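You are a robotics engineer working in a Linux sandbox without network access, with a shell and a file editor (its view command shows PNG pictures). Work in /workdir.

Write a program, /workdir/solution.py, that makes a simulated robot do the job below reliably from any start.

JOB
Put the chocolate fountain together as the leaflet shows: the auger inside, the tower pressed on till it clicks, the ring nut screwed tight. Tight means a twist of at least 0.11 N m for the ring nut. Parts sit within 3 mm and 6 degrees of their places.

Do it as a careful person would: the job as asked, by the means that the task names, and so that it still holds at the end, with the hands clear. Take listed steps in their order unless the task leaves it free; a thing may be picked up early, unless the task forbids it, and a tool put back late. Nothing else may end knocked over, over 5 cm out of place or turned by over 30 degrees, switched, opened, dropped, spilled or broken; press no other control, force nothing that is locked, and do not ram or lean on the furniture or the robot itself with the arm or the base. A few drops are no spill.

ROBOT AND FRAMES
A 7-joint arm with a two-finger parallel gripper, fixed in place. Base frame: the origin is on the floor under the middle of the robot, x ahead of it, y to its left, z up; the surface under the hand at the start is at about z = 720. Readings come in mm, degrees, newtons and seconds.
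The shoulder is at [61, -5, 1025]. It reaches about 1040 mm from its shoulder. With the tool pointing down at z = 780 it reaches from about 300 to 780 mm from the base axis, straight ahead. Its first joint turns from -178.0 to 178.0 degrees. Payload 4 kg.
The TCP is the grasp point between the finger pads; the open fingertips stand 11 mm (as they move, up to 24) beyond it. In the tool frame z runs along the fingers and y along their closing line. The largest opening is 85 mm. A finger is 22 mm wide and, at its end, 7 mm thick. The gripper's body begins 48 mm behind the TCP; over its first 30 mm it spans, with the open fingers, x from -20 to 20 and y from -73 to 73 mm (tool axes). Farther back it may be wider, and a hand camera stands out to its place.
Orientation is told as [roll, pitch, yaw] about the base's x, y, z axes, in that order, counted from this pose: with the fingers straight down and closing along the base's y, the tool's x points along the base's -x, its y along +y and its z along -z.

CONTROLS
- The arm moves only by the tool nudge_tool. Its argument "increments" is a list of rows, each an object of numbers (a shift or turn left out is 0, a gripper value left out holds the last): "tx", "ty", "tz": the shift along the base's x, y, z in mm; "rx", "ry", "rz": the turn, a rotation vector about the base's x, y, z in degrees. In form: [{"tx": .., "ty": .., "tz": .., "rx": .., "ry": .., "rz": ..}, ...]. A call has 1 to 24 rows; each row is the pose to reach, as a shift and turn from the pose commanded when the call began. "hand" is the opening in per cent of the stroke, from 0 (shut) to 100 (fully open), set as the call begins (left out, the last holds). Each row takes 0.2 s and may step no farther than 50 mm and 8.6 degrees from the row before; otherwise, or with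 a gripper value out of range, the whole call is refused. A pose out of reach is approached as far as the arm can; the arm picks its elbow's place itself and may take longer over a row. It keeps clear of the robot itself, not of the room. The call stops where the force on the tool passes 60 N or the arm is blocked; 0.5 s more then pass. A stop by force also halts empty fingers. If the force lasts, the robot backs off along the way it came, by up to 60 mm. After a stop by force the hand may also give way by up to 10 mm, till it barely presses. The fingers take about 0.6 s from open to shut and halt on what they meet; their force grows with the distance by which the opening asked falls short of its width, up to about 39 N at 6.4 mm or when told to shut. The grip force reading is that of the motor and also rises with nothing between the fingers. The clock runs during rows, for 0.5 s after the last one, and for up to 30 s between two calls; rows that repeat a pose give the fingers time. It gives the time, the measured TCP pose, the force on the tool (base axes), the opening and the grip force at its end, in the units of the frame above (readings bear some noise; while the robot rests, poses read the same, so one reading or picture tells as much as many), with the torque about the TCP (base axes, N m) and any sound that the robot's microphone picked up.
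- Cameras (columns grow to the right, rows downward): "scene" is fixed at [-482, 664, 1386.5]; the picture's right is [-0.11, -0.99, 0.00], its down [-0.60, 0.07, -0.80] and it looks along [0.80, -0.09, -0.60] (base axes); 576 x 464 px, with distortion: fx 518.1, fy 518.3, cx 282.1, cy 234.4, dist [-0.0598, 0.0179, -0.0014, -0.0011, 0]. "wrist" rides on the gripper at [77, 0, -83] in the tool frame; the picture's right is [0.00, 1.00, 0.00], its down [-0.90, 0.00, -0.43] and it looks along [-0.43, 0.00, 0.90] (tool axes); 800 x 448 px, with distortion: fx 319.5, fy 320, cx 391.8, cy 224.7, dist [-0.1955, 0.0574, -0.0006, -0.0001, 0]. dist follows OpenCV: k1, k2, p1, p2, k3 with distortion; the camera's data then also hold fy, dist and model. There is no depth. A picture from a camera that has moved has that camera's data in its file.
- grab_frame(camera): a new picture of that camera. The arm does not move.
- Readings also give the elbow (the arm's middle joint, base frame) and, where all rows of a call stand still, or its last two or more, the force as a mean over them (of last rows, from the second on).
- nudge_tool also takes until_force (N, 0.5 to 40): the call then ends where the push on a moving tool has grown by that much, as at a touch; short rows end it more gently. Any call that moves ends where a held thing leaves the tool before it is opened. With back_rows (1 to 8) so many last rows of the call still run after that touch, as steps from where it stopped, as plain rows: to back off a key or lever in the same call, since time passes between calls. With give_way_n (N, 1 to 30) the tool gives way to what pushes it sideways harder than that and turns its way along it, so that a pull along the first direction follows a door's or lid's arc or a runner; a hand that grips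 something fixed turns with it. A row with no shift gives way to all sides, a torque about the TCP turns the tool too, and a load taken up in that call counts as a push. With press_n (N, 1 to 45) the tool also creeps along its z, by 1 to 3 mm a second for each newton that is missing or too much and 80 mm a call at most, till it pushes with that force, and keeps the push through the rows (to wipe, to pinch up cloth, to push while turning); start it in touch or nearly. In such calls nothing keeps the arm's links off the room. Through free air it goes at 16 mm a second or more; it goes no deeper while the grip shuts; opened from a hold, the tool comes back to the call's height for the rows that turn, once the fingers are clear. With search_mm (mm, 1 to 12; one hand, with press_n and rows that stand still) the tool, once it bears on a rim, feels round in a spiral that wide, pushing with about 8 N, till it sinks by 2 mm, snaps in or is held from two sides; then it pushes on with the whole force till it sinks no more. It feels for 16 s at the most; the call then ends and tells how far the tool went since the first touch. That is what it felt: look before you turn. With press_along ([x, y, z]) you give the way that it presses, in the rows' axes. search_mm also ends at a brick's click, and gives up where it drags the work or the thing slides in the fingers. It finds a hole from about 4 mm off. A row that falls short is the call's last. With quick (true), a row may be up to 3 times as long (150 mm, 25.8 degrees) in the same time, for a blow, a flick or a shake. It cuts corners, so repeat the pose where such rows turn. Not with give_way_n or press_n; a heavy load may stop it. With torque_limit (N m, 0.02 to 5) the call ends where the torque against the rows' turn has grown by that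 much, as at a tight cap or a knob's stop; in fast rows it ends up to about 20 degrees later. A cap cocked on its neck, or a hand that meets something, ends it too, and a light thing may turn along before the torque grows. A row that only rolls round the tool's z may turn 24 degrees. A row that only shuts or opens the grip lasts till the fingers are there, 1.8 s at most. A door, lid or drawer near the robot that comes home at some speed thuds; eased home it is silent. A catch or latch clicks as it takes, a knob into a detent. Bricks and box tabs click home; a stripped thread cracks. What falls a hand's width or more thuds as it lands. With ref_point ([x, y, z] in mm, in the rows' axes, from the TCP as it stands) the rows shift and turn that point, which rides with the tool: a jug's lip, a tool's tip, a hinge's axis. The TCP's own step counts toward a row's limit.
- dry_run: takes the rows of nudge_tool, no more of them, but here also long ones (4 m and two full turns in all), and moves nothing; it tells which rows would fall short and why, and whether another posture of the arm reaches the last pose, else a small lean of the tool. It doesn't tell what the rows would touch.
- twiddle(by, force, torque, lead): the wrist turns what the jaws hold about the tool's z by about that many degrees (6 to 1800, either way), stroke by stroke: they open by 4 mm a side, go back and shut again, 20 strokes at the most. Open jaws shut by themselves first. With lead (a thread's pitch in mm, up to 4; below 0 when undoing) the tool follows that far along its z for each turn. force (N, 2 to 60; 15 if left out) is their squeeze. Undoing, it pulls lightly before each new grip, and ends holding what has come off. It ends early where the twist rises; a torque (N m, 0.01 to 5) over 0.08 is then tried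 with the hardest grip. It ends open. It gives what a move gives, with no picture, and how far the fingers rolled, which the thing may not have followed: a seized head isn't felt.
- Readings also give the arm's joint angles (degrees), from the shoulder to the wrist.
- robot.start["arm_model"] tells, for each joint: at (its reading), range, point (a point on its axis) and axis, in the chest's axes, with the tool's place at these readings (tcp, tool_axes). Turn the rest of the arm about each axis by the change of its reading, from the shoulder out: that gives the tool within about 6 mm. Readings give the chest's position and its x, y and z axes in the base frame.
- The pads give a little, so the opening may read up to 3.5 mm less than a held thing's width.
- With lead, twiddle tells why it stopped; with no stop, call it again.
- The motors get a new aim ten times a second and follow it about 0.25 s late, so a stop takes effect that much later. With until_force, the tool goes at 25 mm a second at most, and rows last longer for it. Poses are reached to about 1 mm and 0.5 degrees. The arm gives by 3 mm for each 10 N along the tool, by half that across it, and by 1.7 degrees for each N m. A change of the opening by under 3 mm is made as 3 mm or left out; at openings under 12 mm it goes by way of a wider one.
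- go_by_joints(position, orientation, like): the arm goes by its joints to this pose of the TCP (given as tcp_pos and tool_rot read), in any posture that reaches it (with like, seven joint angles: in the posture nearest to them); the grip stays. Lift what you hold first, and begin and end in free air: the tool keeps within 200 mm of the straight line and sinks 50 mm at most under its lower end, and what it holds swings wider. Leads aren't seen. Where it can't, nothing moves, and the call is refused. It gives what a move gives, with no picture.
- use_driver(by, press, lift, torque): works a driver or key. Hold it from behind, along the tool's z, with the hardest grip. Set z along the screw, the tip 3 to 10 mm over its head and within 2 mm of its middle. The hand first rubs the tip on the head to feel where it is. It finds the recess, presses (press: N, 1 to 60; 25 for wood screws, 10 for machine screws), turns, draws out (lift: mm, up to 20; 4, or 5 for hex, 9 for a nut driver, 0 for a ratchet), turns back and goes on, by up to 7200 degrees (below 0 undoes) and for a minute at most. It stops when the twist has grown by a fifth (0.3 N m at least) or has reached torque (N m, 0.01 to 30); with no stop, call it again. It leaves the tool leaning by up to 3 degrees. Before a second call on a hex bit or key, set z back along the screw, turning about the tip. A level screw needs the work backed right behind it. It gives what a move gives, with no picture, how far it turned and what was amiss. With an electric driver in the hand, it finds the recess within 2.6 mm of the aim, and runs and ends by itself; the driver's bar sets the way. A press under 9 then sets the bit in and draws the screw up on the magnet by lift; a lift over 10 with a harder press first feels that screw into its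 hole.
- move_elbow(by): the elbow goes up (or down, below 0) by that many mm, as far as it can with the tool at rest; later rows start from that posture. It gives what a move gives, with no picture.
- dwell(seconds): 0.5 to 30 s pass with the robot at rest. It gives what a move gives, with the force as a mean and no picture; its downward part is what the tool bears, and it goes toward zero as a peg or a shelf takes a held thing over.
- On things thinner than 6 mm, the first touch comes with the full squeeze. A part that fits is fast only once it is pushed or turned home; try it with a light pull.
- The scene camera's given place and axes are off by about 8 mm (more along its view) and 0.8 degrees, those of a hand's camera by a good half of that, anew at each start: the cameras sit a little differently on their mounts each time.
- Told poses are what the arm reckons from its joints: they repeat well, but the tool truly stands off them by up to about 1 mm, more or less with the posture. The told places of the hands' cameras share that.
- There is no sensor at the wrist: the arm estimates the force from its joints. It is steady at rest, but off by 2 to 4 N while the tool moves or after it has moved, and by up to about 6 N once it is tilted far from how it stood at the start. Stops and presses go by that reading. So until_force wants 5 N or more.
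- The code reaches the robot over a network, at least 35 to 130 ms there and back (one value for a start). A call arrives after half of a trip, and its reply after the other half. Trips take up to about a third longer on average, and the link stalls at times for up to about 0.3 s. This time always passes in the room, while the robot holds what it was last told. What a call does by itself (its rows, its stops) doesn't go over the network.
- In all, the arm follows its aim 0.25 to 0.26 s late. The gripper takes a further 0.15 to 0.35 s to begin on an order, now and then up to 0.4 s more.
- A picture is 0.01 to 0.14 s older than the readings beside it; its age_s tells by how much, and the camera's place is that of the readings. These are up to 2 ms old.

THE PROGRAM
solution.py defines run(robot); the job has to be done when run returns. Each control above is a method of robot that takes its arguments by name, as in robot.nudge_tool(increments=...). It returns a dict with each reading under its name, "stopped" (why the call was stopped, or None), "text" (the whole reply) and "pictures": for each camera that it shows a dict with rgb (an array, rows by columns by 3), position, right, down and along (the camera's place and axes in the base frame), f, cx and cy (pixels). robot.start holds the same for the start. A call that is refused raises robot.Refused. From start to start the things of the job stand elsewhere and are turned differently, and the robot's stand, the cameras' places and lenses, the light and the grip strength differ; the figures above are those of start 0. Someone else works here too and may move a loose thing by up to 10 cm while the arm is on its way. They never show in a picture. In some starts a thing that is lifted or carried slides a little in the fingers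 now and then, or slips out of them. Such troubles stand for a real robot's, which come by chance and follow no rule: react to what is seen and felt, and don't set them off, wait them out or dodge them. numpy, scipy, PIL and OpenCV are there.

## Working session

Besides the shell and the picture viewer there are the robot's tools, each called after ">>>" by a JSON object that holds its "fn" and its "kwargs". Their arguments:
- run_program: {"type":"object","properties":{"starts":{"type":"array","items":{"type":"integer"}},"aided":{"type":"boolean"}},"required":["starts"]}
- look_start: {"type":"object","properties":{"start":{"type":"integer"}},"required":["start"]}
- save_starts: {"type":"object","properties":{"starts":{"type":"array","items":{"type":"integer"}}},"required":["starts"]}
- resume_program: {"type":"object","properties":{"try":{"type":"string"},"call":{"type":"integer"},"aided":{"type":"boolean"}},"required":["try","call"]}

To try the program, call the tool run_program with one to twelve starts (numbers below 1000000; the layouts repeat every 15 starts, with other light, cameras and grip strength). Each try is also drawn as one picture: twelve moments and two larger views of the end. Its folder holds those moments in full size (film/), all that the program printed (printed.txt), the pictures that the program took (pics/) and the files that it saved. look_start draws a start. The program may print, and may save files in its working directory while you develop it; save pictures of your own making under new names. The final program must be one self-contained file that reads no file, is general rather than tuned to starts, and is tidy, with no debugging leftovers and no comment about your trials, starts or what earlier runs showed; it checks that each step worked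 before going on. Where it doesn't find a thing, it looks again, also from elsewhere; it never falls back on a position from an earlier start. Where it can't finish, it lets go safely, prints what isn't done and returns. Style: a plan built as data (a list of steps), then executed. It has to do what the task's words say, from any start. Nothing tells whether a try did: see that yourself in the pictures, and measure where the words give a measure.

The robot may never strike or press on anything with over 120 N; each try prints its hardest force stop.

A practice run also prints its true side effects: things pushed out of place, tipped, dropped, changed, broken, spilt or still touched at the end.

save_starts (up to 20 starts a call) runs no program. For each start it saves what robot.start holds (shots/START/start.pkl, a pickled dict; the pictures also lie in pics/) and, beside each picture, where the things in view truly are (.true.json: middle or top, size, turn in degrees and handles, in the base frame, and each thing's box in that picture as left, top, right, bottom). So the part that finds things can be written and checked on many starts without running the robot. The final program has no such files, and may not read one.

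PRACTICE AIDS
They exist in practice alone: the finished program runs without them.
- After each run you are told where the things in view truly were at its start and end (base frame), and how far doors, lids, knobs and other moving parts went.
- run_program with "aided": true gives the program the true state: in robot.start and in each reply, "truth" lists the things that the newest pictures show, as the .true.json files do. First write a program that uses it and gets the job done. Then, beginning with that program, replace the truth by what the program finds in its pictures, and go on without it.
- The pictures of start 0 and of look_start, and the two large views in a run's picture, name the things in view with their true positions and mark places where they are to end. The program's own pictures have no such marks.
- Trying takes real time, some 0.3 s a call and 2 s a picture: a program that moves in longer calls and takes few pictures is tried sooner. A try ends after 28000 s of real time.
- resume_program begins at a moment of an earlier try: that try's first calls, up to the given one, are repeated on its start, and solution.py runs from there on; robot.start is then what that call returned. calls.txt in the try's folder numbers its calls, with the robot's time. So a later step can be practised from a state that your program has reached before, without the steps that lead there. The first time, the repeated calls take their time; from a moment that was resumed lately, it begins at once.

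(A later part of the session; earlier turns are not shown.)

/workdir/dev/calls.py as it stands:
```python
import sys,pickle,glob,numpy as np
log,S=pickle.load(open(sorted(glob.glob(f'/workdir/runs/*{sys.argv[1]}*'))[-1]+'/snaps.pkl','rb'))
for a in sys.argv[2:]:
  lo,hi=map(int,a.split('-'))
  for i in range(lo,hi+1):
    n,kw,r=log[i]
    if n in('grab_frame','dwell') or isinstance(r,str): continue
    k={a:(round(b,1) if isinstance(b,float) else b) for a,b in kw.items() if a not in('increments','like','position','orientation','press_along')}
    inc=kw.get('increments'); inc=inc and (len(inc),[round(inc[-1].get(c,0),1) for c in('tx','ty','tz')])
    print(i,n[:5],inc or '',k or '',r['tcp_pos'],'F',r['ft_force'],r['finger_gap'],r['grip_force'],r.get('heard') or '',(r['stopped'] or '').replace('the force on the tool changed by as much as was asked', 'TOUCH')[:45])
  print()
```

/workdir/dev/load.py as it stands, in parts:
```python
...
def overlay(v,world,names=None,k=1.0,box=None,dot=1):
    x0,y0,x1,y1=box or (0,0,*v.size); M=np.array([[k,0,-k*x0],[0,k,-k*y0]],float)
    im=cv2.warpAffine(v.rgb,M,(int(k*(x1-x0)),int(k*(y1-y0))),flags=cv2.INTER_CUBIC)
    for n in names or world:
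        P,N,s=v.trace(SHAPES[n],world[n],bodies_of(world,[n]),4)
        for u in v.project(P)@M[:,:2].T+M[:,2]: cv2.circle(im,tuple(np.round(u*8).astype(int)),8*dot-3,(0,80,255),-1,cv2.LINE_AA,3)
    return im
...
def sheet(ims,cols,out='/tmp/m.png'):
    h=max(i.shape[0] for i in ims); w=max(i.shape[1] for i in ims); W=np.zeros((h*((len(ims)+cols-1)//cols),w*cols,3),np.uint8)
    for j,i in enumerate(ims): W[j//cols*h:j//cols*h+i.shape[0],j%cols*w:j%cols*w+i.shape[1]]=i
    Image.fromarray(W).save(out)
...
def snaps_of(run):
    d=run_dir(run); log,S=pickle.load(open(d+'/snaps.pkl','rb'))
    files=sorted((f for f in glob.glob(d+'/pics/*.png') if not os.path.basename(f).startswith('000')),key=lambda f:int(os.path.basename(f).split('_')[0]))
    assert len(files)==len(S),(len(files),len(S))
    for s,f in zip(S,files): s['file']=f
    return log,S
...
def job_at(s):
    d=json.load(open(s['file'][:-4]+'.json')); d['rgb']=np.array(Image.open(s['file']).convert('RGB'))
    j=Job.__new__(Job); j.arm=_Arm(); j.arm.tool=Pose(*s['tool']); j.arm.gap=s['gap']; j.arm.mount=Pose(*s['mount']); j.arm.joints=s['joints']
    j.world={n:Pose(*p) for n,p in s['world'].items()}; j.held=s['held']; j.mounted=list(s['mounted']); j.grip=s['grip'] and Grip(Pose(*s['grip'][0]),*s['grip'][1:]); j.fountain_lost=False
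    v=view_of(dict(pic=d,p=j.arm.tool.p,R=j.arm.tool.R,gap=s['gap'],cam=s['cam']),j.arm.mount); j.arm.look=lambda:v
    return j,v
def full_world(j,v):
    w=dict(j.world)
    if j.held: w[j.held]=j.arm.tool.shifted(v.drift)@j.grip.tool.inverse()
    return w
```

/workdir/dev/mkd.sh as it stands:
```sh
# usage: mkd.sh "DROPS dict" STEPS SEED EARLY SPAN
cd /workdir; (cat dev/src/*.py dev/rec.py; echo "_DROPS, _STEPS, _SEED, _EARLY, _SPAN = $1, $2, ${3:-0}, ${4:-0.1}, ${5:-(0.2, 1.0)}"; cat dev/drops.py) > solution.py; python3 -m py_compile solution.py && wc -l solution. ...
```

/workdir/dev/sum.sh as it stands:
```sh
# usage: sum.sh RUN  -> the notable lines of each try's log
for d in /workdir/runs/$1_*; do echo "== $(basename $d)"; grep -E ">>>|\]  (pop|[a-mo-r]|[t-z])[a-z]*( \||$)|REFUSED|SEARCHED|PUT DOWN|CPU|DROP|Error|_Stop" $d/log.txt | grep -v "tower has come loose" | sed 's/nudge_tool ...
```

>>> {"fn": "run_program", "kwargs": {"starts": [55,56,60,63,64], "aided": true}}

```text
start 55: the program ran to its end; ended at 686 s after 374 calls; force stops 0; side effects: none; picture: runs/049_start55/film.png
truly, at the start (base frame, mm): crown middle [453.0, 503.0, 731.0], turned -62.0 degrees; fountain bowl middle [625.0, 425.0, 745.0], turned -90.0 degrees; auger middle [670.0, 70.0, 787.0], turned -90.0 degrees; large tier middle [479.0, -91.0, 738.0], turned -137.0 degrees; medium tier middle [495.0, 340.0, 739.0], turned -90.0 degrees; small tier middle [444.0, 150.0, 739.0], turned 121.0 degrees; fountain tower middle [676.0, 16.0, 748.0], turned 8.0 degrees; ring nut middle [744.0, 197.0, 734.0], turned -96.0 degrees
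truly, at the end (base frame, mm): crown middle [453.0, 503.0, 731.0], turned -62.0 degrees; fountain bowl middle [625.0, 221.0, 797.0], turned -123.0 degrees; auger middle [625.0, 220.0, 847.0], turned -81.0 degrees; large tier middle [490.0, 108.0, 741.0], turned -169.0 degrees; medium tier middle [495.0, 340.0, 739.0], turned -90.0 degrees; small tier middle [435.0, 164.0, 739.0], turned 117.0 degrees; fountain tower middle [625.0, 220.0, 854.0], turned -164.0 degrees; ring nut middle [744.0, 197.0, 734.0], turned -96.0 degrees; fountain base middle [625.0, 220.0, 763.0], turned -90.0 degrees; chocolate fountain kit board middle [580.0, 220.0, 730.0], turned -90.0 degrees
slide the large tier down the tower: the large tier has left the fingers
slide the large tier down the tower: the large tier lies badly
slide the large tier down the tower: the arm was stopped: stopped in row 11: the force on the tool changed by as much as was asked; the commanded pose now lies on the row's line, as far along as the tool got
slide the large tier down the tower: the arm was stopped: stopped in row 10: the force on the tool changed by as much as was asked; the commanded pose now lies on the row's line, as far along as the tool got
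slide the large tier down the tower: the arm was stopped: stopped in row 9: the force on the tool changed by as much as was asked; the commanded pose now lies on the row's line, as far along as the tool got
slide the large tier down the tower: the arm was stopped: stopped in row 10: the force on the tool changed by as much as was asked; the commanded pose now lies on the row's line, as far along as the tool got
slide the large tier down the tower: the arm was stopped: stopped in row 9: the force on the tool changed by as much as was asked; the commanded pose now lies on the row's line, as far along as the tool got
Not done: slide the large tier down the tower; slide the medium tier down the tower; slide the small tier down the tower; put the crown on; make sure that the tower is still clicked; set the ring nut on its thread.

start 56: the program ran to its end; ended at 1548 s after 797 calls; force stops 0; side effects: none; picture: runs/049_start56/film.png
truly, at the start (base frame, mm): crown middle [11.0, 728.0, 725.0], turned 15.0 degrees; fountain bowl middle [212.0, 672.0, 745.0], turned -45.0 degrees; auger middle [495.0, 452.0, 787.0], turned -45.0 degrees; large tier middle [444.0, 249.0, 739.0], turned 63.0 degrees; medium tier middle [180.0, 520.0, 739.0], turned -45.0 degrees; small tier middle [336.0, 357.0, 739.0], turned -45.0 degrees; fountain tower middle [546.0, 481.0, 748.0], turned 75.0 degrees; ring nut middle [492.0, 555.0, 735.0], turned 172.0 degrees; chocolate fountain kit board middle [325.0, 495.0, 730.0], turned -45.0 degrees; fountain base middle [357.0, 527.0, 763.0], turned -45.0 degrees
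truly, at the end (base frame, mm): crown middle [11.0, 728.0, 725.0], turned 15.0 degrees; fountain bowl middle [357.0, 528.0, 797.0], turned -70.0 degrees; auger middle [358.0, 527.0, 847.0], turned -31.0 degrees; large tier middle [358.0, 527.0, 834.0], turned 153.0 degrees; medium tier middle [198.0, 465.0, 739.0], turned 132.0 degrees; small tier middle [336.0, 357.0, 739.0], turned -45.0 degrees; fountain tower middle [357.0, 527.0, 854.0], turned -151.0 degrees; ring nut middle [492.0, 555.0, 735.0], turned 172.0 degrees; fountain base middle [357.0, 527.0, 763.0], turned -45.0 degrees; chocolate fountain kit board middle [325.0, 495.0, 730.0], turned -45.0 degrees
slide the large tier down the tower: the large tier has left the fingers
slide the medium tier down the tower: the medium tier has left the fingers
slide the medium tier down the tower: the medium tier has to be taken another way
slide the medium tier down the tower: the medium tier lies badly
slide the medium tier down the tower: the medium tier lies badly
slide the medium tier down the tower: the medium tier lies badly
slide the medium tier down the tower: the medium tier is no longer where it was
slide the medium tier down the tower: the medium tier lies badly
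Not done: slide the medium tier down the tower; slide the small tier down the tower; put the crown on; make sure that the tower is still clicked; set the ring nut on its thread.

start 60: the program ran to its end; ended at 573 s after 307 calls; force stops 0; side effects: none; picture: runs/049_start60/film.png
truly, at the start (base frame, mm): crown middle [2.0, 691.0, 731.0], turned 21.0 degrees; fountain bowl middle [177.0, 778.0, 745.0], turned -45.0 degrees; auger middle [460.0, 559.0, 787.0], turned -45.0 degrees; large tier middle [421.0, 392.0, 739.0], turned -45.0 degrees; medium tier middle [145.0, 626.0, 739.0], turned -45.0 degrees; small tier middle [265.0, 455.0, 739.0], turned 13.0 degrees; fountain tower middle [544.0, 439.0, 748.0], turned 160.0 degrees; ring nut middle [331.0, 328.0, 734.0], turned -134.0 degrees; chocolate fountain kit board middle [290.0, 601.0, 730.0], turned -45.0 degrees
truly, at the end (base frame, mm): fountain bowl middle [322.0, 633.0, 797.0], turned -79.0 degrees; large tier middle [321.0, 633.0, 834.0], turned 150.0 degrees; medium tier middle [322.0, 633.0, 860.0], turned -63.0 degrees; small tier middle [265.0, 455.0, 739.0], turned 13.0 degrees; fountain tower middle [322.0, 633.0, 854.0], turned -107.0 degrees; ring nut middle [331.0, 328.0, 734.0], turned -134.0 degrees
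slide the large tier down the tower: the large tier has left the fingers
slide the medium tier down the tower: the medium tier has left the fingers
Traceback (most recent call last):
  File "solution.py", line 1866, in run
    try: _run(_R)
         ~~~~^^^^
  File "solution.py", line 1798, in run
    if not carry_out(job, step):
           ~~~~~~~~~^^^^^^^^^^^
  File "solution.py", line 1786, in carry_out
    step.action(job, *step.arguments)
    ~~~~~~~~~~~^^^^^^^^^^^^^^^^^^^^^^
  File "solution.py", line 1544, in mount
    self.fetch(name)
    ~~~~~~~~~~^^^^^^
  File "solution.py", line 1526, in fetch
    self.take_stock()
    ~~~~~~~~~~~~~~~^^
  File "solution.py", line 1284, in take_stock
    self.find_missing()
    ~~~~~~~~~~~~~~~~~^^
  File "solution.py", line 1902, in _find
    if _lost[0] > 0 and s.mounted: raise _Stop('lost ' + need)
                                   ^^^^^^^^^^^^^^^^^^^^^^^^^^^
<run_path>._Stop: lost medium tier

start 63: the program ran to its end; ended at 1185 s after 692 calls; force stops 0; side effects: none; picture: runs/049_start63/film.png
truly, at the start (base frame, mm): crown middle [-5.0, 730.0, 731.0], turned -94.0 degrees; fountain bowl middle [142.0, 813.0, 745.0], turned -45.0 degrees; auger middle [424.0, 594.0, 787.0], turned -45.0 degrees; large tier middle [445.0, 405.0, 739.0], turned -161.0 degrees; medium tier middle [110.0, 661.0, 739.0], turned -45.0 degrees; small tier middle [269.0, 452.0, 739.0], turned 110.0 degrees; fountain tower middle [507.0, 563.0, 748.0], turned -55.0 degrees; ring nut middle [385.0, 529.0, 737.0], turned 75.0 degrees; chocolate fountain kit board middle [255.0, 636.0, 730.0], turned -45.0 degrees
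truly, at the end (base frame, mm): crown middle [285.0, 669.0, 912.0], turned -115.0 degrees; fountain bowl middle [286.0, 669.0, 797.0], turned -11.0 degrees; auger middle [286.0, 668.0, 847.0], turned -30.0 degrees; large tier middle [286.0, 669.0, 833.0], turned -76.0 degrees; medium tier middle [286.0, 669.0, 859.0], turned -77.0 degrees; small tier middle [286.0, 668.0, 885.0], turned -103.0 degrees; fountain tower middle [286.0, 668.0, 854.0], turned -116.0 degrees; ring nut middle [286.0, 668.0, 927.0], turned -53.0 degrees; fountain base middle [286.0, 668.0, 763.0], turned -45.0 degrees; chocolate fountain kit board middle [255.0, 636.0, 730.0], turned -45.0 degrees; chocolate fountain leaflet middle [517.0, 849.0, 853.0], turned -44.0 degrees
press the tower on over the auger: the tower has to be taken another way
slide the large tier down the tower: the large tier has left the fingers
slide the large tier down the tower: there is no clear way for the hand
slide the large tier down the tower: the large tier has left the fingers
slide the large tier down the tower: the large tier has left the fingers
slide the medium tier down the tower: the medium tier has left the fingers
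slide the small tier down the tower: the small tier has left the fingers
put the crown on: the crown has left the fingers
set the ring nut on its thread: the ring nut has left the fingers
The fountain is put together.

start 64: the program ran to its end; ended at 1092 s after 652 calls; force stops 0; side effects: none; picture: runs/049_start64/film.png
truly, at the start (base frame, mm): crown middle [496.0, 509.0, 729.0], turned 110.0 degrees; fountain bowl middle [675.0, 375.0, 745.0], turned -90.0 degrees; auger middle [720.0, 20.0, 787.0], turned -89.0 degrees; large tier middle [526.0, -158.0, 738.0], turned -73.0 degrees; medium tier middle [545.0, 290.0, 739.0], turned -90.0 degrees; small tier middle [497.0, 129.0, 739.0], turned -67.0 degrees; fountain tower middle [768.0, 10.0, 747.0], turned 112.0 degrees; ring nut middle [735.0, -126.0, 737.0], turned 90.0 degrees
truly, at the end (base frame, mm): crown middle [676.0, 171.0, 912.0], turned 41.0 degrees; fountain bowl middle [675.0, 171.0, 797.0], turned -124.0 degrees; auger middle [675.0, 170.0, 847.0], turned -70.0 degrees; large tier middle [675.0, 170.0, 834.0], turned 3.0 degrees; medium tier middle [675.0, 171.0, 860.0], turned -91.0 degrees; small tier middle [675.0, 171.0, 886.0], turned 92.0 degrees; fountain tower middle [675.0, 170.0, 854.0], turned -105.0 degrees; ring nut middle [675.0, 170.0, 927.0], turned -163.0 degrees; fountain base middle [675.0, 170.0, 763.0], turned -90.0 degrees; chocolate fountain kit board middle [630.0, 170.0, 730.0], turned -90.0 degrees; chocolate fountain leaflet middle [940.0, 170.0, 853.0], turned -90.0 degrees
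slide the large tier down the tower: the large tier has left the fingers
slide the medium tier down the tower: the medium tier has left the fingers
slide the medium tier down the tower: the fingers did not shut on the medium tier as planned
slide the small tier down the tower: the small tier has left the fingers
put the crown on: the crown has left the fingers
set the ring nut on its thread: the ring nut has left the fingers
The fountain is put together.
```

```bash
cd /workdir; sh dev/sum.sh 049 40 | grep -v REFUSED; sh dev/mkd.sh "{'bowl':1,'auger':1,'tower':1}" 6 1 0.3 "(0.0,1.0)"
```

```text
== 049_start55
[179 p31 296s] DROP large tier [ -1.4 -24.7 221. ]
[181 p31 301s] >>> the large tier has left the fingers
[194 p35 319s] SEARCHED {'large tier': ([620.0, 88.0, 737.0], 176)}
[210 p37 349s] PUT DOWN large tier [ 517.5 -100.1  808.5]
[233 p43 389s] SEARCHED {'large tier': ([642.0, 65.0, 737.0], 176)}
[245 p45 415s] PUT DOWN large tier [ 519.1 -100.7  808.7]
[269 p51 456s] SEARCHED {'large tier': ([636.0, 59.0, 737.0], 177)}
[284 p53 484s] PUT DOWN large tier [ 519.7 -100.3  809.2]
[296 p55 508s] >>> the large tier lies badly
[316 p61 546s] SEARCHED {'large tier': ([489.0, 108.0, 739.0], 176), 'small tier': ([436.0, 164.0, 739.0], 1)}
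[322 p62 562s] >>> the arm was stopped: stopped in row 11: the force on the tool changed by as much as was asked; 
[334 p64 590s] >>> the arm was stopped: stopped in row 10: the force on the tool changed by as much as was asked; 
[346 p66 618s] >>> the arm was stopped: stopped in row 9: the force on the tool changed by as much as was asked; 
[358 p68 646s] >>> the arm was stopped: stopped in row 10: the force on the tool changed by as much as was asked; 
[370 p70 675s] >>> the arm was stopped: stopped in row 9: the force on the tool changed by as much as was asked; 
[374 p70 686s] >>> Not done: slide the large tier down the tower; slide the medium tier down the tower; slide the small tier down the tower; put the c
[374 p70 686s] CPU 134 s
== 049_start56
[200 p32 347s] DROP large tier [107.5 -76.9 235.2]
[202 p32 351s] >>> the large tier has left the fingers
[215 p36 370s] SEARCHED {'large tier': ([476.0, 437.0, 741.0], 1)}
[308 p44 527s] DROP medium tier [-99.1  52.2 227.9]
[310 p44 531s] >>> the medium tier has left the fingers
[323 p48 546s] SEARCHED {'medium tier': ([146.0, 631.0, 739.0], 175)}
[328 p49 571s] >>> the medium tier has to be taken another way
[348 p52 616s] PUT DOWN medium tier [135.6 521.3 798.4]
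[373 p58 673s] SEARCHED {'medium tier': ([188.0, 543.0, 740.0], 175)}
[387 p60 703s] PUT DOWN medium tier [497.8 274.5 802.1]
[411 p66 748s] SEARCHED {'medium tier': ([431.0, 377.0, 738.0], 180)}
[426 p68 779s] PUT DOWN medium tier [141.2 512.7 802.2]
[438 p70 810s] >>> the medium tier lies badly
[452 p74 830s] SEARCHED {'medium tier': ([204.0, 476.0, 737.0], 174)}
[464 p76 860s] PUT DOWN medium tier [494.4 277.3 802.9]
[488 p82 906s] SEARCHED {'medium tier': ([473.0, 356.0, 739.0], 173)}
[498 p84 933s] PUT DOWN medium tier [137.3 512.6 802.9]
[523 p90 979s] SEARCHED {'medium tier': ([220.0, 506.0, 739.0], 175)}
[539 p92 1011s] PUT DOWN medium tier [495.2 275.4 802.6]
[552 p94 1040s] >>> the medium tier lies badly
[566 p98 1062s] SEARCHED {'medium tier': ([442.0, 353.0, 738.0], 174)}
[577 p100 1090s] PUT DOWN medium tier [138.2 513.  803.1]
[601 p106 1135s] SEARCHED {'medium tier': ([230.0, 500.0, 738.0], 179)}
[615 p108 1165s] PUT DOWN medium tier [496.4 275.4 802.1]
[640 p114 1214s] SEARCHED {'medium tier': ([428.0, 386.0, 738.0], 179)}
[651 p116 1240s] PUT DOWN medium tier [141.3 512.  803.1]
[663 p118 1268s] >>> the medium tier lies badly
[677 p122 1288s] SEARCHED {'medium tier': ([196.0, 514.0, 738.0], 175)}
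[683 p123 1307s] >>> the medium tier is no longer where it was
[697 p127 1328s] SEARCHED {'medium tier': ([185.0, 589.0, 740.0], 179)}
[709 p129 1358s] PUT DOWN medium tier [134.7 498.2 798.4]
[733 p135 1405s] SEARCHED {'medium tier': ([154.0, 492.0, 739.0], 176)}
[747 p137 1436s] PUT DOWN medium tier [510.3 260.9 803. ]
[771 p143 1482s] SEARCHED {'medium tier': ([433.0, 378.0, 739.0], 174)}
[782 p145 1509s] PUT DOWN medium tier [141.9 511.2 803.6]
[794 p147 1539s] >>> the medium tier lies badly
[797 p147 1548s] >>> Not done: slide the medium tier down the tower; slide the small tier down the tower; put the crown on; make sure that the tower i
== 049_start60
[175 p30 298s] DROP large tier [ 101.  -241.   220.7]
[177 p30 302s] >>> the large tier has left the fingers
[191 p34 324s] SEARCHED {'large tier': ([423.0, 391.0, 740.0], 0)}
[254 p42 437s] DROP medium tier [ -1.2   0.9 215.8]
[256 p42 441s] >>> the medium tier has left the fingers
[307 p58 573s] SEARCHED {'medium tier': False}
[307 p58 573s] >>> Traceback (most recent call last):
    if _lost[0] > 0 and s.mounted: raise _Stop('lost ' + need)
<run_path>._Stop: lost medium tier
[307 p58 573s] CPU 143 s
== 049_start63
[99 p21 190s] >>> the tower has to be taken another way
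[118 p24 222s] PUT DOWN tower [337.8 396.8 758.6]
[223 p37 402s] DROP large tier [-94.3 257.2 415.2]
[225 p37 407s] >>> the large tier has left the fingers
[238 p41 427s] SEARCHED {'large tier': ([408.0, 732.0, 734.0], 178)}
[254 p43 459s] >>> there is no clear way for the hand
[255 p43 465s] PUT DOWN large tier [463.3 384.5 809.5]
[278 p49 507s] SEARCHED {'large tier': ([382.0, 475.0, 740.0], 0), 'ring nut': ([391.0, 563.0, 738.0], 0)}
[295 p51 538s] >>> the large tier has left the fingers
[309 p55 561s] SEARCHED {'large tier': ([420.0, 509.0, 751.0], 10)}
[319 p56 583s] >>> the large tier has left the fingers
[335 p60 610s] SEARCHED {'large tier': ([415.0, 513.0, 751.0], 10)}
[400 p68 730s] DROP medium tier [-70.9  41.7 226.1]
[402 p68 734s] >>> the medium tier has left the fingers
[415 p72 751s] SEARCHED {'medium tier': ([56.0, 802.0, 740.0], 0)}
[463 p80 840s] DROP small tier [  68.8 -131.8  111.5]
[465 p80 844s] >>> the small tier has left the fingers
[485 p86 880s] SEARCHED {'small tier': ([362.0, 548.0, 751.0], 18)}
[585 p101 1013s] DROP crown [-172.1   75.2   44.4]
[587 p101 1018s] >>> the crown has left the fingers
[601 p105 1038s] SEARCHED {'crown': ([113.0, 743.0, 732.0], 1)}
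[650 p113 1111s] DROP ring nut [102.9 -85.3 159.8]
[652 p113 1116s] >>> the ring nut has left the fingers
[665 p117 1134s] SEARCHED {'ring nut': ([394.0, 581.0, 737.0], 0)}
[692 p122 1185s] >>> The fountain is put together.
[692 p122 1185s] CPU 157 s
== 049_start64
[180 p30 302s] DROP large tier [ -0.4 -11.6 218. ]
[182 p30 307s] >>> the large tier has left the fingers
[215 p40 385s] SEARCHED {'large tier': ([677.0, 157.0, 912.0], 71)}
[276 p48 505s] DROP medium tier [-23.9  81.3 225.3]
[278 p48 509s] >>> the medium tier has left the fingers
[291 p52 524s] SEARCHED {'medium tier': ([623.0, 347.0, 739.0], 173)}
[302 p54 556s] PUT DOWN medium tier [ 540.6 -161.4  802.8]
[327 p60 612s] SEARCHED {'medium tier': ([587.0, -179.0, 737.0], 4)}
[334 p61 628s] >>> the fingers did not shut on the medium tier as planned
[348 p65 648s] SEARCHED {'medium tier': ([529.0, -233.0, 734.0], 0)}
[432 p76 780s] DROP small tier [-17.6 -67.2 224.9]
[434 p76 784s] >>> the small tier has left the fingers
[447 p80 800s] SEARCHED {'small tier': ([523.0, -145.0, 740.0], 0)}
[533 p95 924s] DROP crown [-24.6  88.6 202.8]
[535 p95 928s] >>> the crown has left the fingers
[549 p99 944s] SEARCHED {'crown': ([627.0, 335.0, 732.0], 1)}
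[604 p107 1024s] DROP ring nut [  16.4 -134.4  188.3]
[606 p107 1028s] >>> the ring nut has left the fingers
[619 p111 1044s] SEARCHED {'ring nut': ([689.0, 36.0, 737.0], 0)}
[652 p116 1092s] >>> The fountain is put together.
[652 p116 1092s] CPU 232 s
1904 solution.py
```

```bash
cd /workdir; export OMP_NUM_THREADS=1 OPENBLAS_NUM_THREADS=1; awk -F'[][ ]' '$2>=194 && $2<=235' runs/049_start55/log.txt | cut -c1-190;  python3 dev/calls.py 049_start55 210-222 | cut -c1-170; awk -F'[][ ]' '$2>=335 && $2<=412' runs/049_start56/log.txt | cut -c1-190; cat > /tmp/t9.py <<'E'
exec(open('/workdir/dev/load.py').read())
ims=[]
for run,ks in (('049_start55',(37,38,39)),('049_start56',(52,53,54))):
    log,S=snaps_of(run)
    for k in ks:
        j,v=job_at(S[k]); w=full_world(j,v); ims.append(cv2.resize(overlay(v,w,[j.held] if j.held else ['base']),None,fx=.66,fy=.66))
sheet(ims,3)
E
python3 /tmp/t9.py
```

```text
[194 p35 319s] SEARCHED {'large tier': ([620.0, 88.0, 737.0], 176)}
[194 p35 319s] TRUTH {'large tier': ([619.0, 87.0, 739.0], 180)}
[194 p35 319s] TAKE large tier cost 39 lean 57 open 23.5 [-24.  72.   0.  65. -51.  81.  50.]
[199 p36 336s]   close look 0.62 [-2.6  5.1  0. ] 4.2deg ERR [-1.6  7.2 -2.3] tilt 180/180
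[210 p37 349s]   grip [ 1.3 -1.3 -8.7] 2.8deg sup 0.60 at [  -9.7 -163.3   47.2] tilt 176.6 ERR [ 0.7  0.5 -0.4] tilt 177/177
[210 p37 349s]   gap 4.1
[210 p37 349s] PUT DOWN large tier [ 517.5 -100.1  808.5]
[215 p38 363s]   grip [-2.   0.6  0.4] 0.5deg sup 0.59 at [ -84.  -268.5   77.3] tilt 39.7 ERR [1.1 0.2 0.6] tilt 40/40
[233 p43 389s] SEARCHED {'large tier': ([642.0, 65.0, 737.0], 176)}
[233 p43 389s] TRUTH {'large tier': ([641.0, 64.0, 741.0], 177)}
[233 p43 389s] TAKE large tier cost 40 lean 59 open 23.5 [-28.  70.   0.  74. -59.  74.  56.]
211 go_by   [614.9, -12.6, 852.8] F [-1.0, 1.3, -2.6] 4.1 28.6  
212 go_by   [563.1, -60.3, 841.8] F [-1.0, 1.3, -2.3] 4.1 28.6  
213 go_by   [517.6, -99.9, 843.5] F [-1.0, 0.9, -1.9] 4.1 28.6  
216 nudge (7, [-0.1, -0.4, -30.1]) {'until_force': 8} [517.9, -99.8, 813.4] F [-2.2, 1.3, -1.8] 4.1 28.1  
217 nudge (8, [0.0, 0.0, -9.0]) {'until_force': 5} [517.6, -100.5, 804.8] F [-1.4, 1.0, 0.3] 4.1 28.1  
218 nudge (4, [0, 0, 0]) {'hand': 27.6} [517.5, -100.3, 803.8] F [-1.9, 2.0, -2.0] 24.1 0.0  
219 nudge (7, [-16.9, -52.0, 6.0])  [500.4, -152.9, 810.1] F [-2.1, 2.0, -1.5] 24.1 0.2  
222 go_by   [537.0, 220.8, 1058.9] F [-1.0, -1.2, -0.6] 24.1 0.2  

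[335 p50 587s] TRUTH {'medium tier': ([147.0, 631.0, 739.0], 180)}
[335 p50 587s] TAKE medium tier cost 39 lean 56 open 23.5 [102.  58.   0. 121. -42. -55. -89.]
[341 p51 606s]   close look 0.57 [-0.6 -1.7 -0. ] 1.2deg ERR [-0.6 -1.7  0.5] tilt 179/180
[348 p52 616s]   grip [-0.9 -0.7  0.2] 2.0deg sup 0.62 at [-209.9  101.9   61.8] tilt 179.0 ERR [-1.8 -0.3 -0.1] tilt 179/179
[348 p52 616s]   gap 4.3
[348 p52 616s] PUT DOWN medium tier [135.6 521.3 798.4]
[353 p53 639s]   grip [ 1.3 -0.7 -0.2] 0.5deg sup 0.56 at [-169.8  -22.2   73.2] tilt 50.2 ERR [-0.6 -1.6 -0.5] tilt 50/51
[373 p58 673s] SEARCHED {'medium tier': ([188.0, 543.0, 740.0], 175)}
[373 p58 673s] TRUTH {'medium tier': ([190.0, 542.0, 739.0], 180)}
[373 p58 673s] TAKE medium tier cost 40 lean 60 open 23.5 [109.  76.   0.  60.  50.  86. -53.]
[378 p59 691s]   close look 0.54 [-0.7 -0.3  0. ] 5.9deg ERR [-4.2  0.3  1. ] tilt 179/180
[387 p60 703s]   grip [-1.8  0.7  0.3] 3.1deg sup 0.61 at [-169.3   12.7   61.4] tilt 177.8 ERR [-2.5 -0.6  0. ] tilt 178/177
[387 p60 703s]   gap 3.6
[387 p60 703s] PUT DOWN medium tier [497.8 274.5 802.1]
[393 p61 722s]   grip [-2.   1.   3.7] 0.1deg sup 0.61 at [ 105.2 -209.1   73.4] tilt 49.9 ERR [-1.4  0.6  0.2] tilt 50/51
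[411 p66 748s] SEARCHED {'medium tier': ([431.0, 377.0, 738.0], 180)}
[411 p66 748s] TRUTH {'medium tier': ([433.0, 376.0, 739.0], 180)}
[411 p66 748s] TAKE medium tier cost 38 lean 55 open 23.5 [ 16.  74.   0.  58. -43.  88.  52.]
```

View /tmp/m.png

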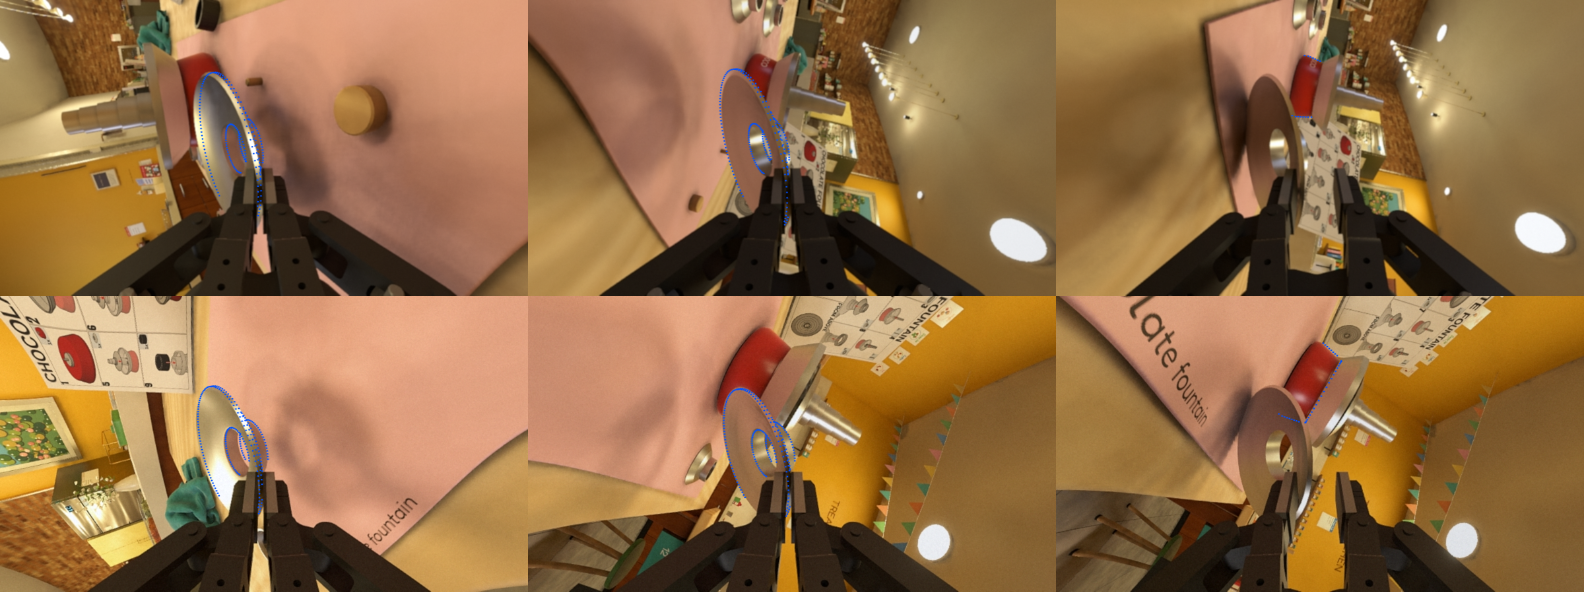

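```bash
cd /workdir; wc -l dev/src/*.py; cat dev/mk.sh; cat dev/mkd.sh; cat dev/drops.py; cat dev/ed.py
```

```text
  109 dev/src/a_base.py
  175 dev/src/b_shapes.py
  198 dev/src/c_vision.py
  175 dev/src/d_hand.py
   88 dev/src/e_arm.py
  220 dev/src/f_find.py
  138 dev/src/g_grips.py
  699 dev/src/h_job.py
 1802 total
cd /workdir; if [ "$1" = final ]; then cat dev/src/*.py > solution.py; else cat dev/src/*.py dev/rec.py > solution.py; fi; python3 -m py_compile solution.py && wc -l solution.py
# usage: mkd.sh "DROPS dict" STEPS SEED EARLY SPAN
cd /workdir; (cat dev/src/*.py dev/rec.py; echo "_DROPS, _STEPS, _SEED, _EARLY, _SPAN = $1, $2, ${3:-0}, ${4:-0.1}, ${5:-(0.2, 1.0)}"; cat dev/drops.py) > solution.py; python3 -m py_compile solution.py && wc -l solution.py

# ---- practice: lets parts fall on the way, to exercise the recovery
_rng = None; _swing = Arm.swing; _ins = Job.insert; _carry = [False]; _lost = [0]
def _insert(s, n):
    _carry[0] = True
    try: return _ins(s, n)
    finally: _carry[0] = False
Job.insert = _insert
def _sw(s, posture):
    global _rng
    j = _JOB[0]
    if _rng is None: _rng = np.random.default_rng(int(_R.start['pictures']['wrist']['rgb'].sum()) + _SEED)
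    if _carry[0] and j.held and _DROPS.get(j.held, 0) > 0:
        last = j.is_on_axis(tool_at(posture) @ j.grip.tool.inverse(), 12)
        if last or _rng.random() < _EARLY:
            _DROPS[j.held] -= 1; f = _rng.uniform(*_SPAN) if last else _rng.random()
            _swing(s, s.joints + (posture - s.joints) * f)
            _say('DROP', j.held, j.held_pose().p - j.world['base'].p)
            s.set_gap(s.gap + 20); s.call('dwell', seconds=2)
            return 'the thing left the tool'
    return _swing(s, posture)
Arm.swing = _sw
class _Stop(Exception): pass
_fm = Job.find_missing
def _find(s):
    _fm(s)
    need = next((n for n in PLACES if n not in s.mounted), None)
    _say('TRUTH', {n: (t['centre'], t['tilt']) for n, t in _TRUTH.items() if n == need})
    _lost[0] = _lost[0] + 1 if need not in s.world else 0
    if _lost[0] > 0 and s.mounted: raise _Stop('lost ' + need)
Job.find_missing = _find
PLAN[:] = PLAN[:_STEPS]
import re
def sub(f,a,b):
    s=open(f).read(); assert s.count(a)==1,(f,a,s.count(a)); open(f,'w').write(s.replace(a,b))
def method(f,name,new,indent='    '):
    s=open(f).read(); m=re.search(rf'^{indent}def {name}\(.*?(?=^\n?{indent}(def |# ---|@)|^\n\n\S|\Z)',s,re.S|re.M); assert m,name
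    open(f,'w').write(s[:m.start()]+(new.strip('\n')+'\n' if new else '')+s[m.end()+(0 if new else 1):])
def func(f,name,new):
    s=open(f).read(); m=re.search(rf'^def {name}\(.*?(?=^\n\n\S|\Z)',s,re.S|re.M); assert m,name
    open(f,'w').write(s[:m.start()]+(new.strip('\n')+'\n' if new else '')+s[m.end()+(0 if new else 2):])
A,B,C,D,E,F,G,H=[f'/workdir/dev/src/{n}.py' for n in 'a_base b_shapes c_vision d_hand e_arm f_find g_grips h_job'.split()]; R='/workdir/dev/rec.py'
```

```bash
cd /workdir; cat dev/src/a_base.py dev/src/b_shapes.py
```

```text
"""Assembles the chocolate fountain: bowl, auger, tower, three tiers, crown and ring nut.

Every part is a body of revolution. Its outline is fitted to the edges in the wrist camera's pictures,
on the table, in the fingers and on the fountain. Lengths are in mm, angles in degrees, forces in N.
"""
import re
from contextlib import suppress
from copy import copy
from dataclasses import dataclass, replace
from functools import lru_cache, partial
from itertools import islice, product, takewhile
from operator import attrgetter

import cv2
import numpy as np
from scipy.spatial import ConvexHull
from scipy.spatial.transform import Rotation


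class Trouble(Exception):
    """A step did not go as planned."""


# ---------------------------------------------------------------- geometry

EX, EY, UP = np.eye(3)


def unit(v):
    return v / (np.linalg.norm(v, axis=-1, keepdims=True) + 1e-12)


def turn(vector):
    return Rotation.from_rotvec(np.asarray(vector, float), degrees=True).as_matrix()


def turn_of(matrix):
    return Rotation.from_matrix(matrix).as_rotvec(degrees=True)


def spin(angle, axis=2):
    """The turn about one of the coordinate axes."""
    c, s = np.cos(np.radians(angle)), np.sin(np.radians(angle))
    i, j = (axis + 1) % 3, (axis + 2) % 3
    matrix = np.eye(3)
    matrix[i, i], matrix[i, j], matrix[j, i], matrix[j, j] = c, -s, s, c
    return matrix


def angle_between(a, b):
    return float(np.degrees(np.arccos(np.clip(unit(a) @ unit(b), -1, 1))))


def swing(a, b):
    """The shortest turn that takes direction a to direction b."""
    return turn(unit(np.cross(a, b)) * angle_between(a, b))


def bearing(v):
    return float(np.degrees(np.arctan2(v[1], v[0])))


def wrapped(angle):
    return (angle + 180) % 360 - 180


def grid(*axes):
    return np.stack(np.meshgrid(*axes, indexing="ij"), -1).reshape(-1, len(axes)).astype(float)


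def steps_within(reach, step):
    return np.arange(-int(reach / step), int(reach / step) + 1) * float(step)


class Pose:
    """A rigid placement. A part's pose has its origin in the middle of its foot and z along its axis."""

    def __init__(self, p=(0, 0, 0), R=None):
        self.p = np.array(p, float)
        self.R = np.eye(3) if R is None else np.array(R, float)

    def __matmul__(self, other):
        return Pose(self.p + self.R @ other.p, self.R @ other.R)

    @property
    def axis(self):
        return self.R[:, 2]

    @property
    def tilt(self):
        return angle_between(self.axis, UP)

    def inverse(self):
        return Pose(-self.p @ self.R, self.R.T)

    def outer(self, points):
        return points @ self.R.T + self.p

    def inner(self, points):
        return (points - self.p) @ self.R

    def at(self, height):
        return self.p + height * self.axis

    def shifted(self, by):
        return Pose(self.p + by, self.R)

    def turned(self, rotation, about):
        return Pose(about + rotation @ (self.p - about), rotation @ self.R)


# ---------------------------------------------------------------- the kit

TABLE_Z, BOARD_Z = 720.0, 726.0


class Round:
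    """A body of revolution: its half section, and the rims and walls that show as edges.

    A ledge is a rim that shows only from above, a sole one that shows only from below. A bulge is a smooth corner
    of the section, given with its two neighbours; it shows only as a silhouette.
    """

    CELL, BORDER = 0.5, 30

    def __init__(self, section, rims, walls=(), ledges=(), soles=(), bulges=()):
        self.section = np.array(section, float)
        self.rims, self.walls, self.ledges, self.soles, self.bulges = rims, walls, ledges, soles, bulges
        self.radius, self.height = self.section.max(0)
        self.middle = np.array([0, 0, self.height / 2])
        self.reach = float(np.hypot(self.radius, self.height / 2))
        size = np.array([self.height + 2 * self.BORDER, self.radius + self.BORDER]) / self.CELL
        solid = np.zeros(size.astype(int) + 1, np.uint8)
        corners = np.round((self.section + [0, self.BORDER]) / self.CELL * 16).astype(np.int32)
        cv2.fillPoly(solid, [corners], 1, shift=4)
        outside = cv2.distanceTransform(1 - solid, cv2.DIST_L2, 5)
        inside = cv2.distanceTransform(solid, cv2.DIST_L2, 5)
        self.field = (outside - np.maximum(inside - 1, 0)) * self.CELL
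        self.skin = self._skin()

    def _skin(self):
        points = []
        for a, b in zip(self.section, np.roll(self.section, -1, 0)):
            count = int(np.linalg.norm(b - a) / 9) + 1
            for r, z in a + (b - a) * (np.arange(count) / count)[:, None]:
                points.append(r * self._around(int(r * 0.3) + 10) + z * UP)
        return np.vstack(points)

    @staticmethod
    def _around(count):
        angles = (np.arange(count) + 0.5) * 2 * np.pi / count
        return np.c_[np.cos(angles), np.sin(angles), np.zeros(count)]

    def distance(self, points):
        """Signed distance from the surface, for points in the part's own frame."""
        r, z = np.hypot(points[..., 0], points[..., 1]), points[..., 2]
        near_r = np.minimum(r, self.radius + self.BORDER - 1)
        near_z = np.clip(z, -self.BORDER, self.height + self.BORDER - 1)
        rows, columns = (near_z + self.BORDER) / self.CELL + 0.5, near_r / self.CELL + 0.5
        return self.field[rows.astype(int), columns.astype(int)] + np.hypot(r - near_r, z - near_z)

    def edges(self, eye, spacing):
        """Points on the rims and on the walls' outlines as seen from eye, with their tangents."""
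        points, tangents = [], []
        ledges = [(r, z) for r, z in self.ledges if eye[2] - z > 0.35 * np.hypot(eye[0], eye[1])]
        for r, z in self.rims + ledges + [(r, z) for r, z in self.soles if eye[2] < z]:
            around = self._around(int(np.clip(2 * np.pi * r / spacing, 14, 240 / spacing)))
            points.append(r * around + z * UP)
            tangents.append(np.cross(UP, around))
        for (r0, z0), (r, z), (r1, z1) in self.bulges:
            around = self._around(int(240 / spacing))
            out, up = around @ eye - r, eye[2] - z
            around = around[(out * (z - z0) > up * (r - r0)) != (out * (z1 - z) > up * (r1 - r))]
            points.append(r * around + z * UP)
            tangents.append(np.cross(UP, around))
        for r0, z0, r1, z1 in self.walls:
            cosine = (r0 + (r1 - r0) * (eye[2] - z0) / (z1 - z0)) / (np.hypot(eye[0], eye[1]) + 1e-6)
            count = int(abs(z1 - z0) / spacing) + 1
            for side in (-1, 1) if abs(cosine) < 0.97 else ():
                out = spin(bearing(eye) + side * np.degrees(np.arccos(cosine)))[:, 0]
                a, b = r0 * out + z0 * UP, r1 * out + z1 * UP
                points.append(a + (b - a) * ((np.arange(count) + 0.5) / count)[:, None])
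                tangents.append(np.tile(unit(b - a), (count, 1)))
        return np.vstack(points), np.vstack(tangents)

    def hides(self, points, eye):
        """Which of the points this body hides from eye."""
        rays = unit(eye - points)
        nearest = ((self.middle - points) * rays).sum(1)
        crossing = np.linalg.norm(points + nearest[:, None] * rays - self.middle, axis=1) < self.reach
        hidden = np.zeros(len(points), bool)
        if crossing.any():
            depths = np.maximum(nearest[crossing, None] + steps_within(self.reach, 1.6), 1.0)
            along = points[crossing, None] + depths[..., None] * rays[crossing, None]
            hidden[crossing] = self.distance(along).min(1) < -0.3
        return hidden


class Block:
    """A convex body between two four-cornered faces, with the lines that show on it as edges."""

    def __init__(self, near, far, lines=(), spacing=5.0):
        self.corners = np.array([near, far], float).reshape(2, 2, 2, 3)
        flat = self.corners.reshape(-1, 3)
        self.planes = np.unique(ConvexHull(flat).equations.round(5), axis=0)
        self.lines = np.array(lines, float)
        self.middle = flat.mean(0)
        self.reach = float(np.linalg.norm(flat - self.middle, axis=1).max())
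        lengths = [np.linalg.norm(np.diff(self.corners, axis=k), axis=-1).max() for k in range(3)]
        shares = grid(*[np.linspace(0, 1, int(length / spacing) + 2) for length in lengths])
        shares = shares[(shares % 1 == 0).any(1)]
        self.skin = np.einsum("ni,nj,nk,ijkd->nd", *[np.c_[1 - share, share] for share in shares.T], self.corners)

    def distance(self, points):
        return (points @ self.planes[:, :3].T + self.planes[:, 3]).max(-1)

    def edges(self, eye, spacing):
        points, tangents = [], []
        for a, b in self.lines:
            count = int(np.linalg.norm(b - a) / (3 * spacing)) + 1
            points.append(a + (b - a) * ((np.arange(count) + 0.5) / count)[:, None])
            tangents.append(np.tile(unit(b - a), (count, 1)))
        return np.vstack(points), np.vstack(tangents)

    def hides(self, points, eye):
        here = points @ self.planes[:, :3].T + self.planes[:, 3] + 0.3
        there = eye @ self.planes[:, :3].T + self.planes[:, 3] + 0.3
        crossing = here / np.where(here == there, -1e-9, here - there)
        enters = np.where(there < here, crossing, 0).max(1)
        leaves = np.where(there < here, 1, crossing).min(1)
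        return np.maximum(enters, 0) < np.minimum(leaves, 1)


def face(x0, x1, y0, y1, z):
    return [(x0, y0, z), (x0, y1, z), (x1, y0, z), (x1, y1, z)]


def border(corners):
    return [(corners[i], corners[j]) for i, j in ((0, 1), (1, 3), (3, 2), (2, 0))]


def leaflet_shape():
    """A card that leans back on its stand. The origin is under the middle of its front edge."""
    def on_card(across, up):
        return up * np.sin(np.radians(30)), across, up * np.cos(np.radians(30))

    back, _, top = on_card(0, 305)
    card = [on_card(across, up) for up in (0, 305) for across in (-210, 210)]
    return Block(face(0, 193, -210, 210, 0), face(back, back + 3, -210, 210, top), border(card), 30)


def tier_shape(radius, bore):
    collar, bend = bore + 3.75, 0.75 * radius
    section = [(bore, 13), (bend - 1, 8), (radius - 1, 0), (radius, 0), (radius, 2), (bend, 11), (collar, 17),
               (collar, 27), (bore, 27)]
    return Round(section, [(bore, 27), (collar, 27), (bend, 11), (radius, 2), (bore + 0.2, 13)], soles=[(radius, 0)])


BOARD_TOP = face(-150, 150, -320, 320, 0)
HOUSING = [(64, 0), (69.9, 6), (70.6, 10), (64, 44), (62.8, 49), (60.6, 52), (20.3, 52)]
TOWER_STEPS = [(25.5, 0, 6), (23.3, 6, 52), (21.3, 52, 78), (19.3, 78, 104), (17.3, 104, 126), (15.2, 126, 146)]

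SHAPES = {
    "base": Round([(0, 0)] + HOUSING + [(20.3, 59.5), (19.5, 60), (3.5, 60), (3.5, 74), (0, 74)], [(20.5, 59.5)],
                  [HOUSING[2] + HOUSING[3]], bulges=[HOUSING[i - 1:i + 2] for i in (1, 3, 4, 5)]),
    "bowl": Round([(21.3, 0), (64, 0), (88, 26.5), (88, 38), (85, 38), (85, 28), (63.2, 3), (21.3, 3)],
                  [(88, 38), (84.8, 38), (84.8, 28.2), (63.2, 3), (21, 3)]),
    "auger": Round([(4, 0), (10.5, 0), (10.5, 122), (0, 122), (0, 15), (4, 15)],
                   [(6.2, 122), (10.5, 17), (10.5, 0)], [(10.6, 0, 10.6, 108)]),
    "tower": Round([(12, 8), (20.5, 6), (22, 0)] + [(r, z) for r, *ends in TOWER_STEPS for z in ends] + [(12, 146)],
                   [(25.5, 0), (15.2, 146), (12, 146)], [(r, z0, r, z1) for r, z0, z1 in TOWER_STEPS],
                   [(r, z) for r, _, z in TOWER_STEPS[:-1]]),
    "large tier": tier_shape(66, 21.75),
    "medium tier": tier_shape(53, 19.75),
    "small tier": tier_shape(41, 17.75),
    "crown": Round([(16, 0), (27, 0), (28.5, 4), (28.5, 10), (25.5, 10), (24.5, 3), (16, 3)],
                   [(16, 3), (25.5, 10), (28.5, 10)]),
    "ring nut": Round([(16, 0), (20, 0), (20, 22), (16, 22)], [(20, 22), (16, 22), (20, 0), (16, 0)],
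                      [(20, 0, 20, 22)]),
    "peg": Round([(0, 0), (10, 0), (10, 14), (0, 14)], [(10, 14)]),
    "pin": Round([(0, 0), (3, 0), (3, 12), (0, 12)], [(3, 12)]),
    "board": Block(face(-150, 150, -320, 320, -6), BOARD_TOP, border(BOARD_TOP), 100),
    "leaflet": leaflet_shape(),
}
```

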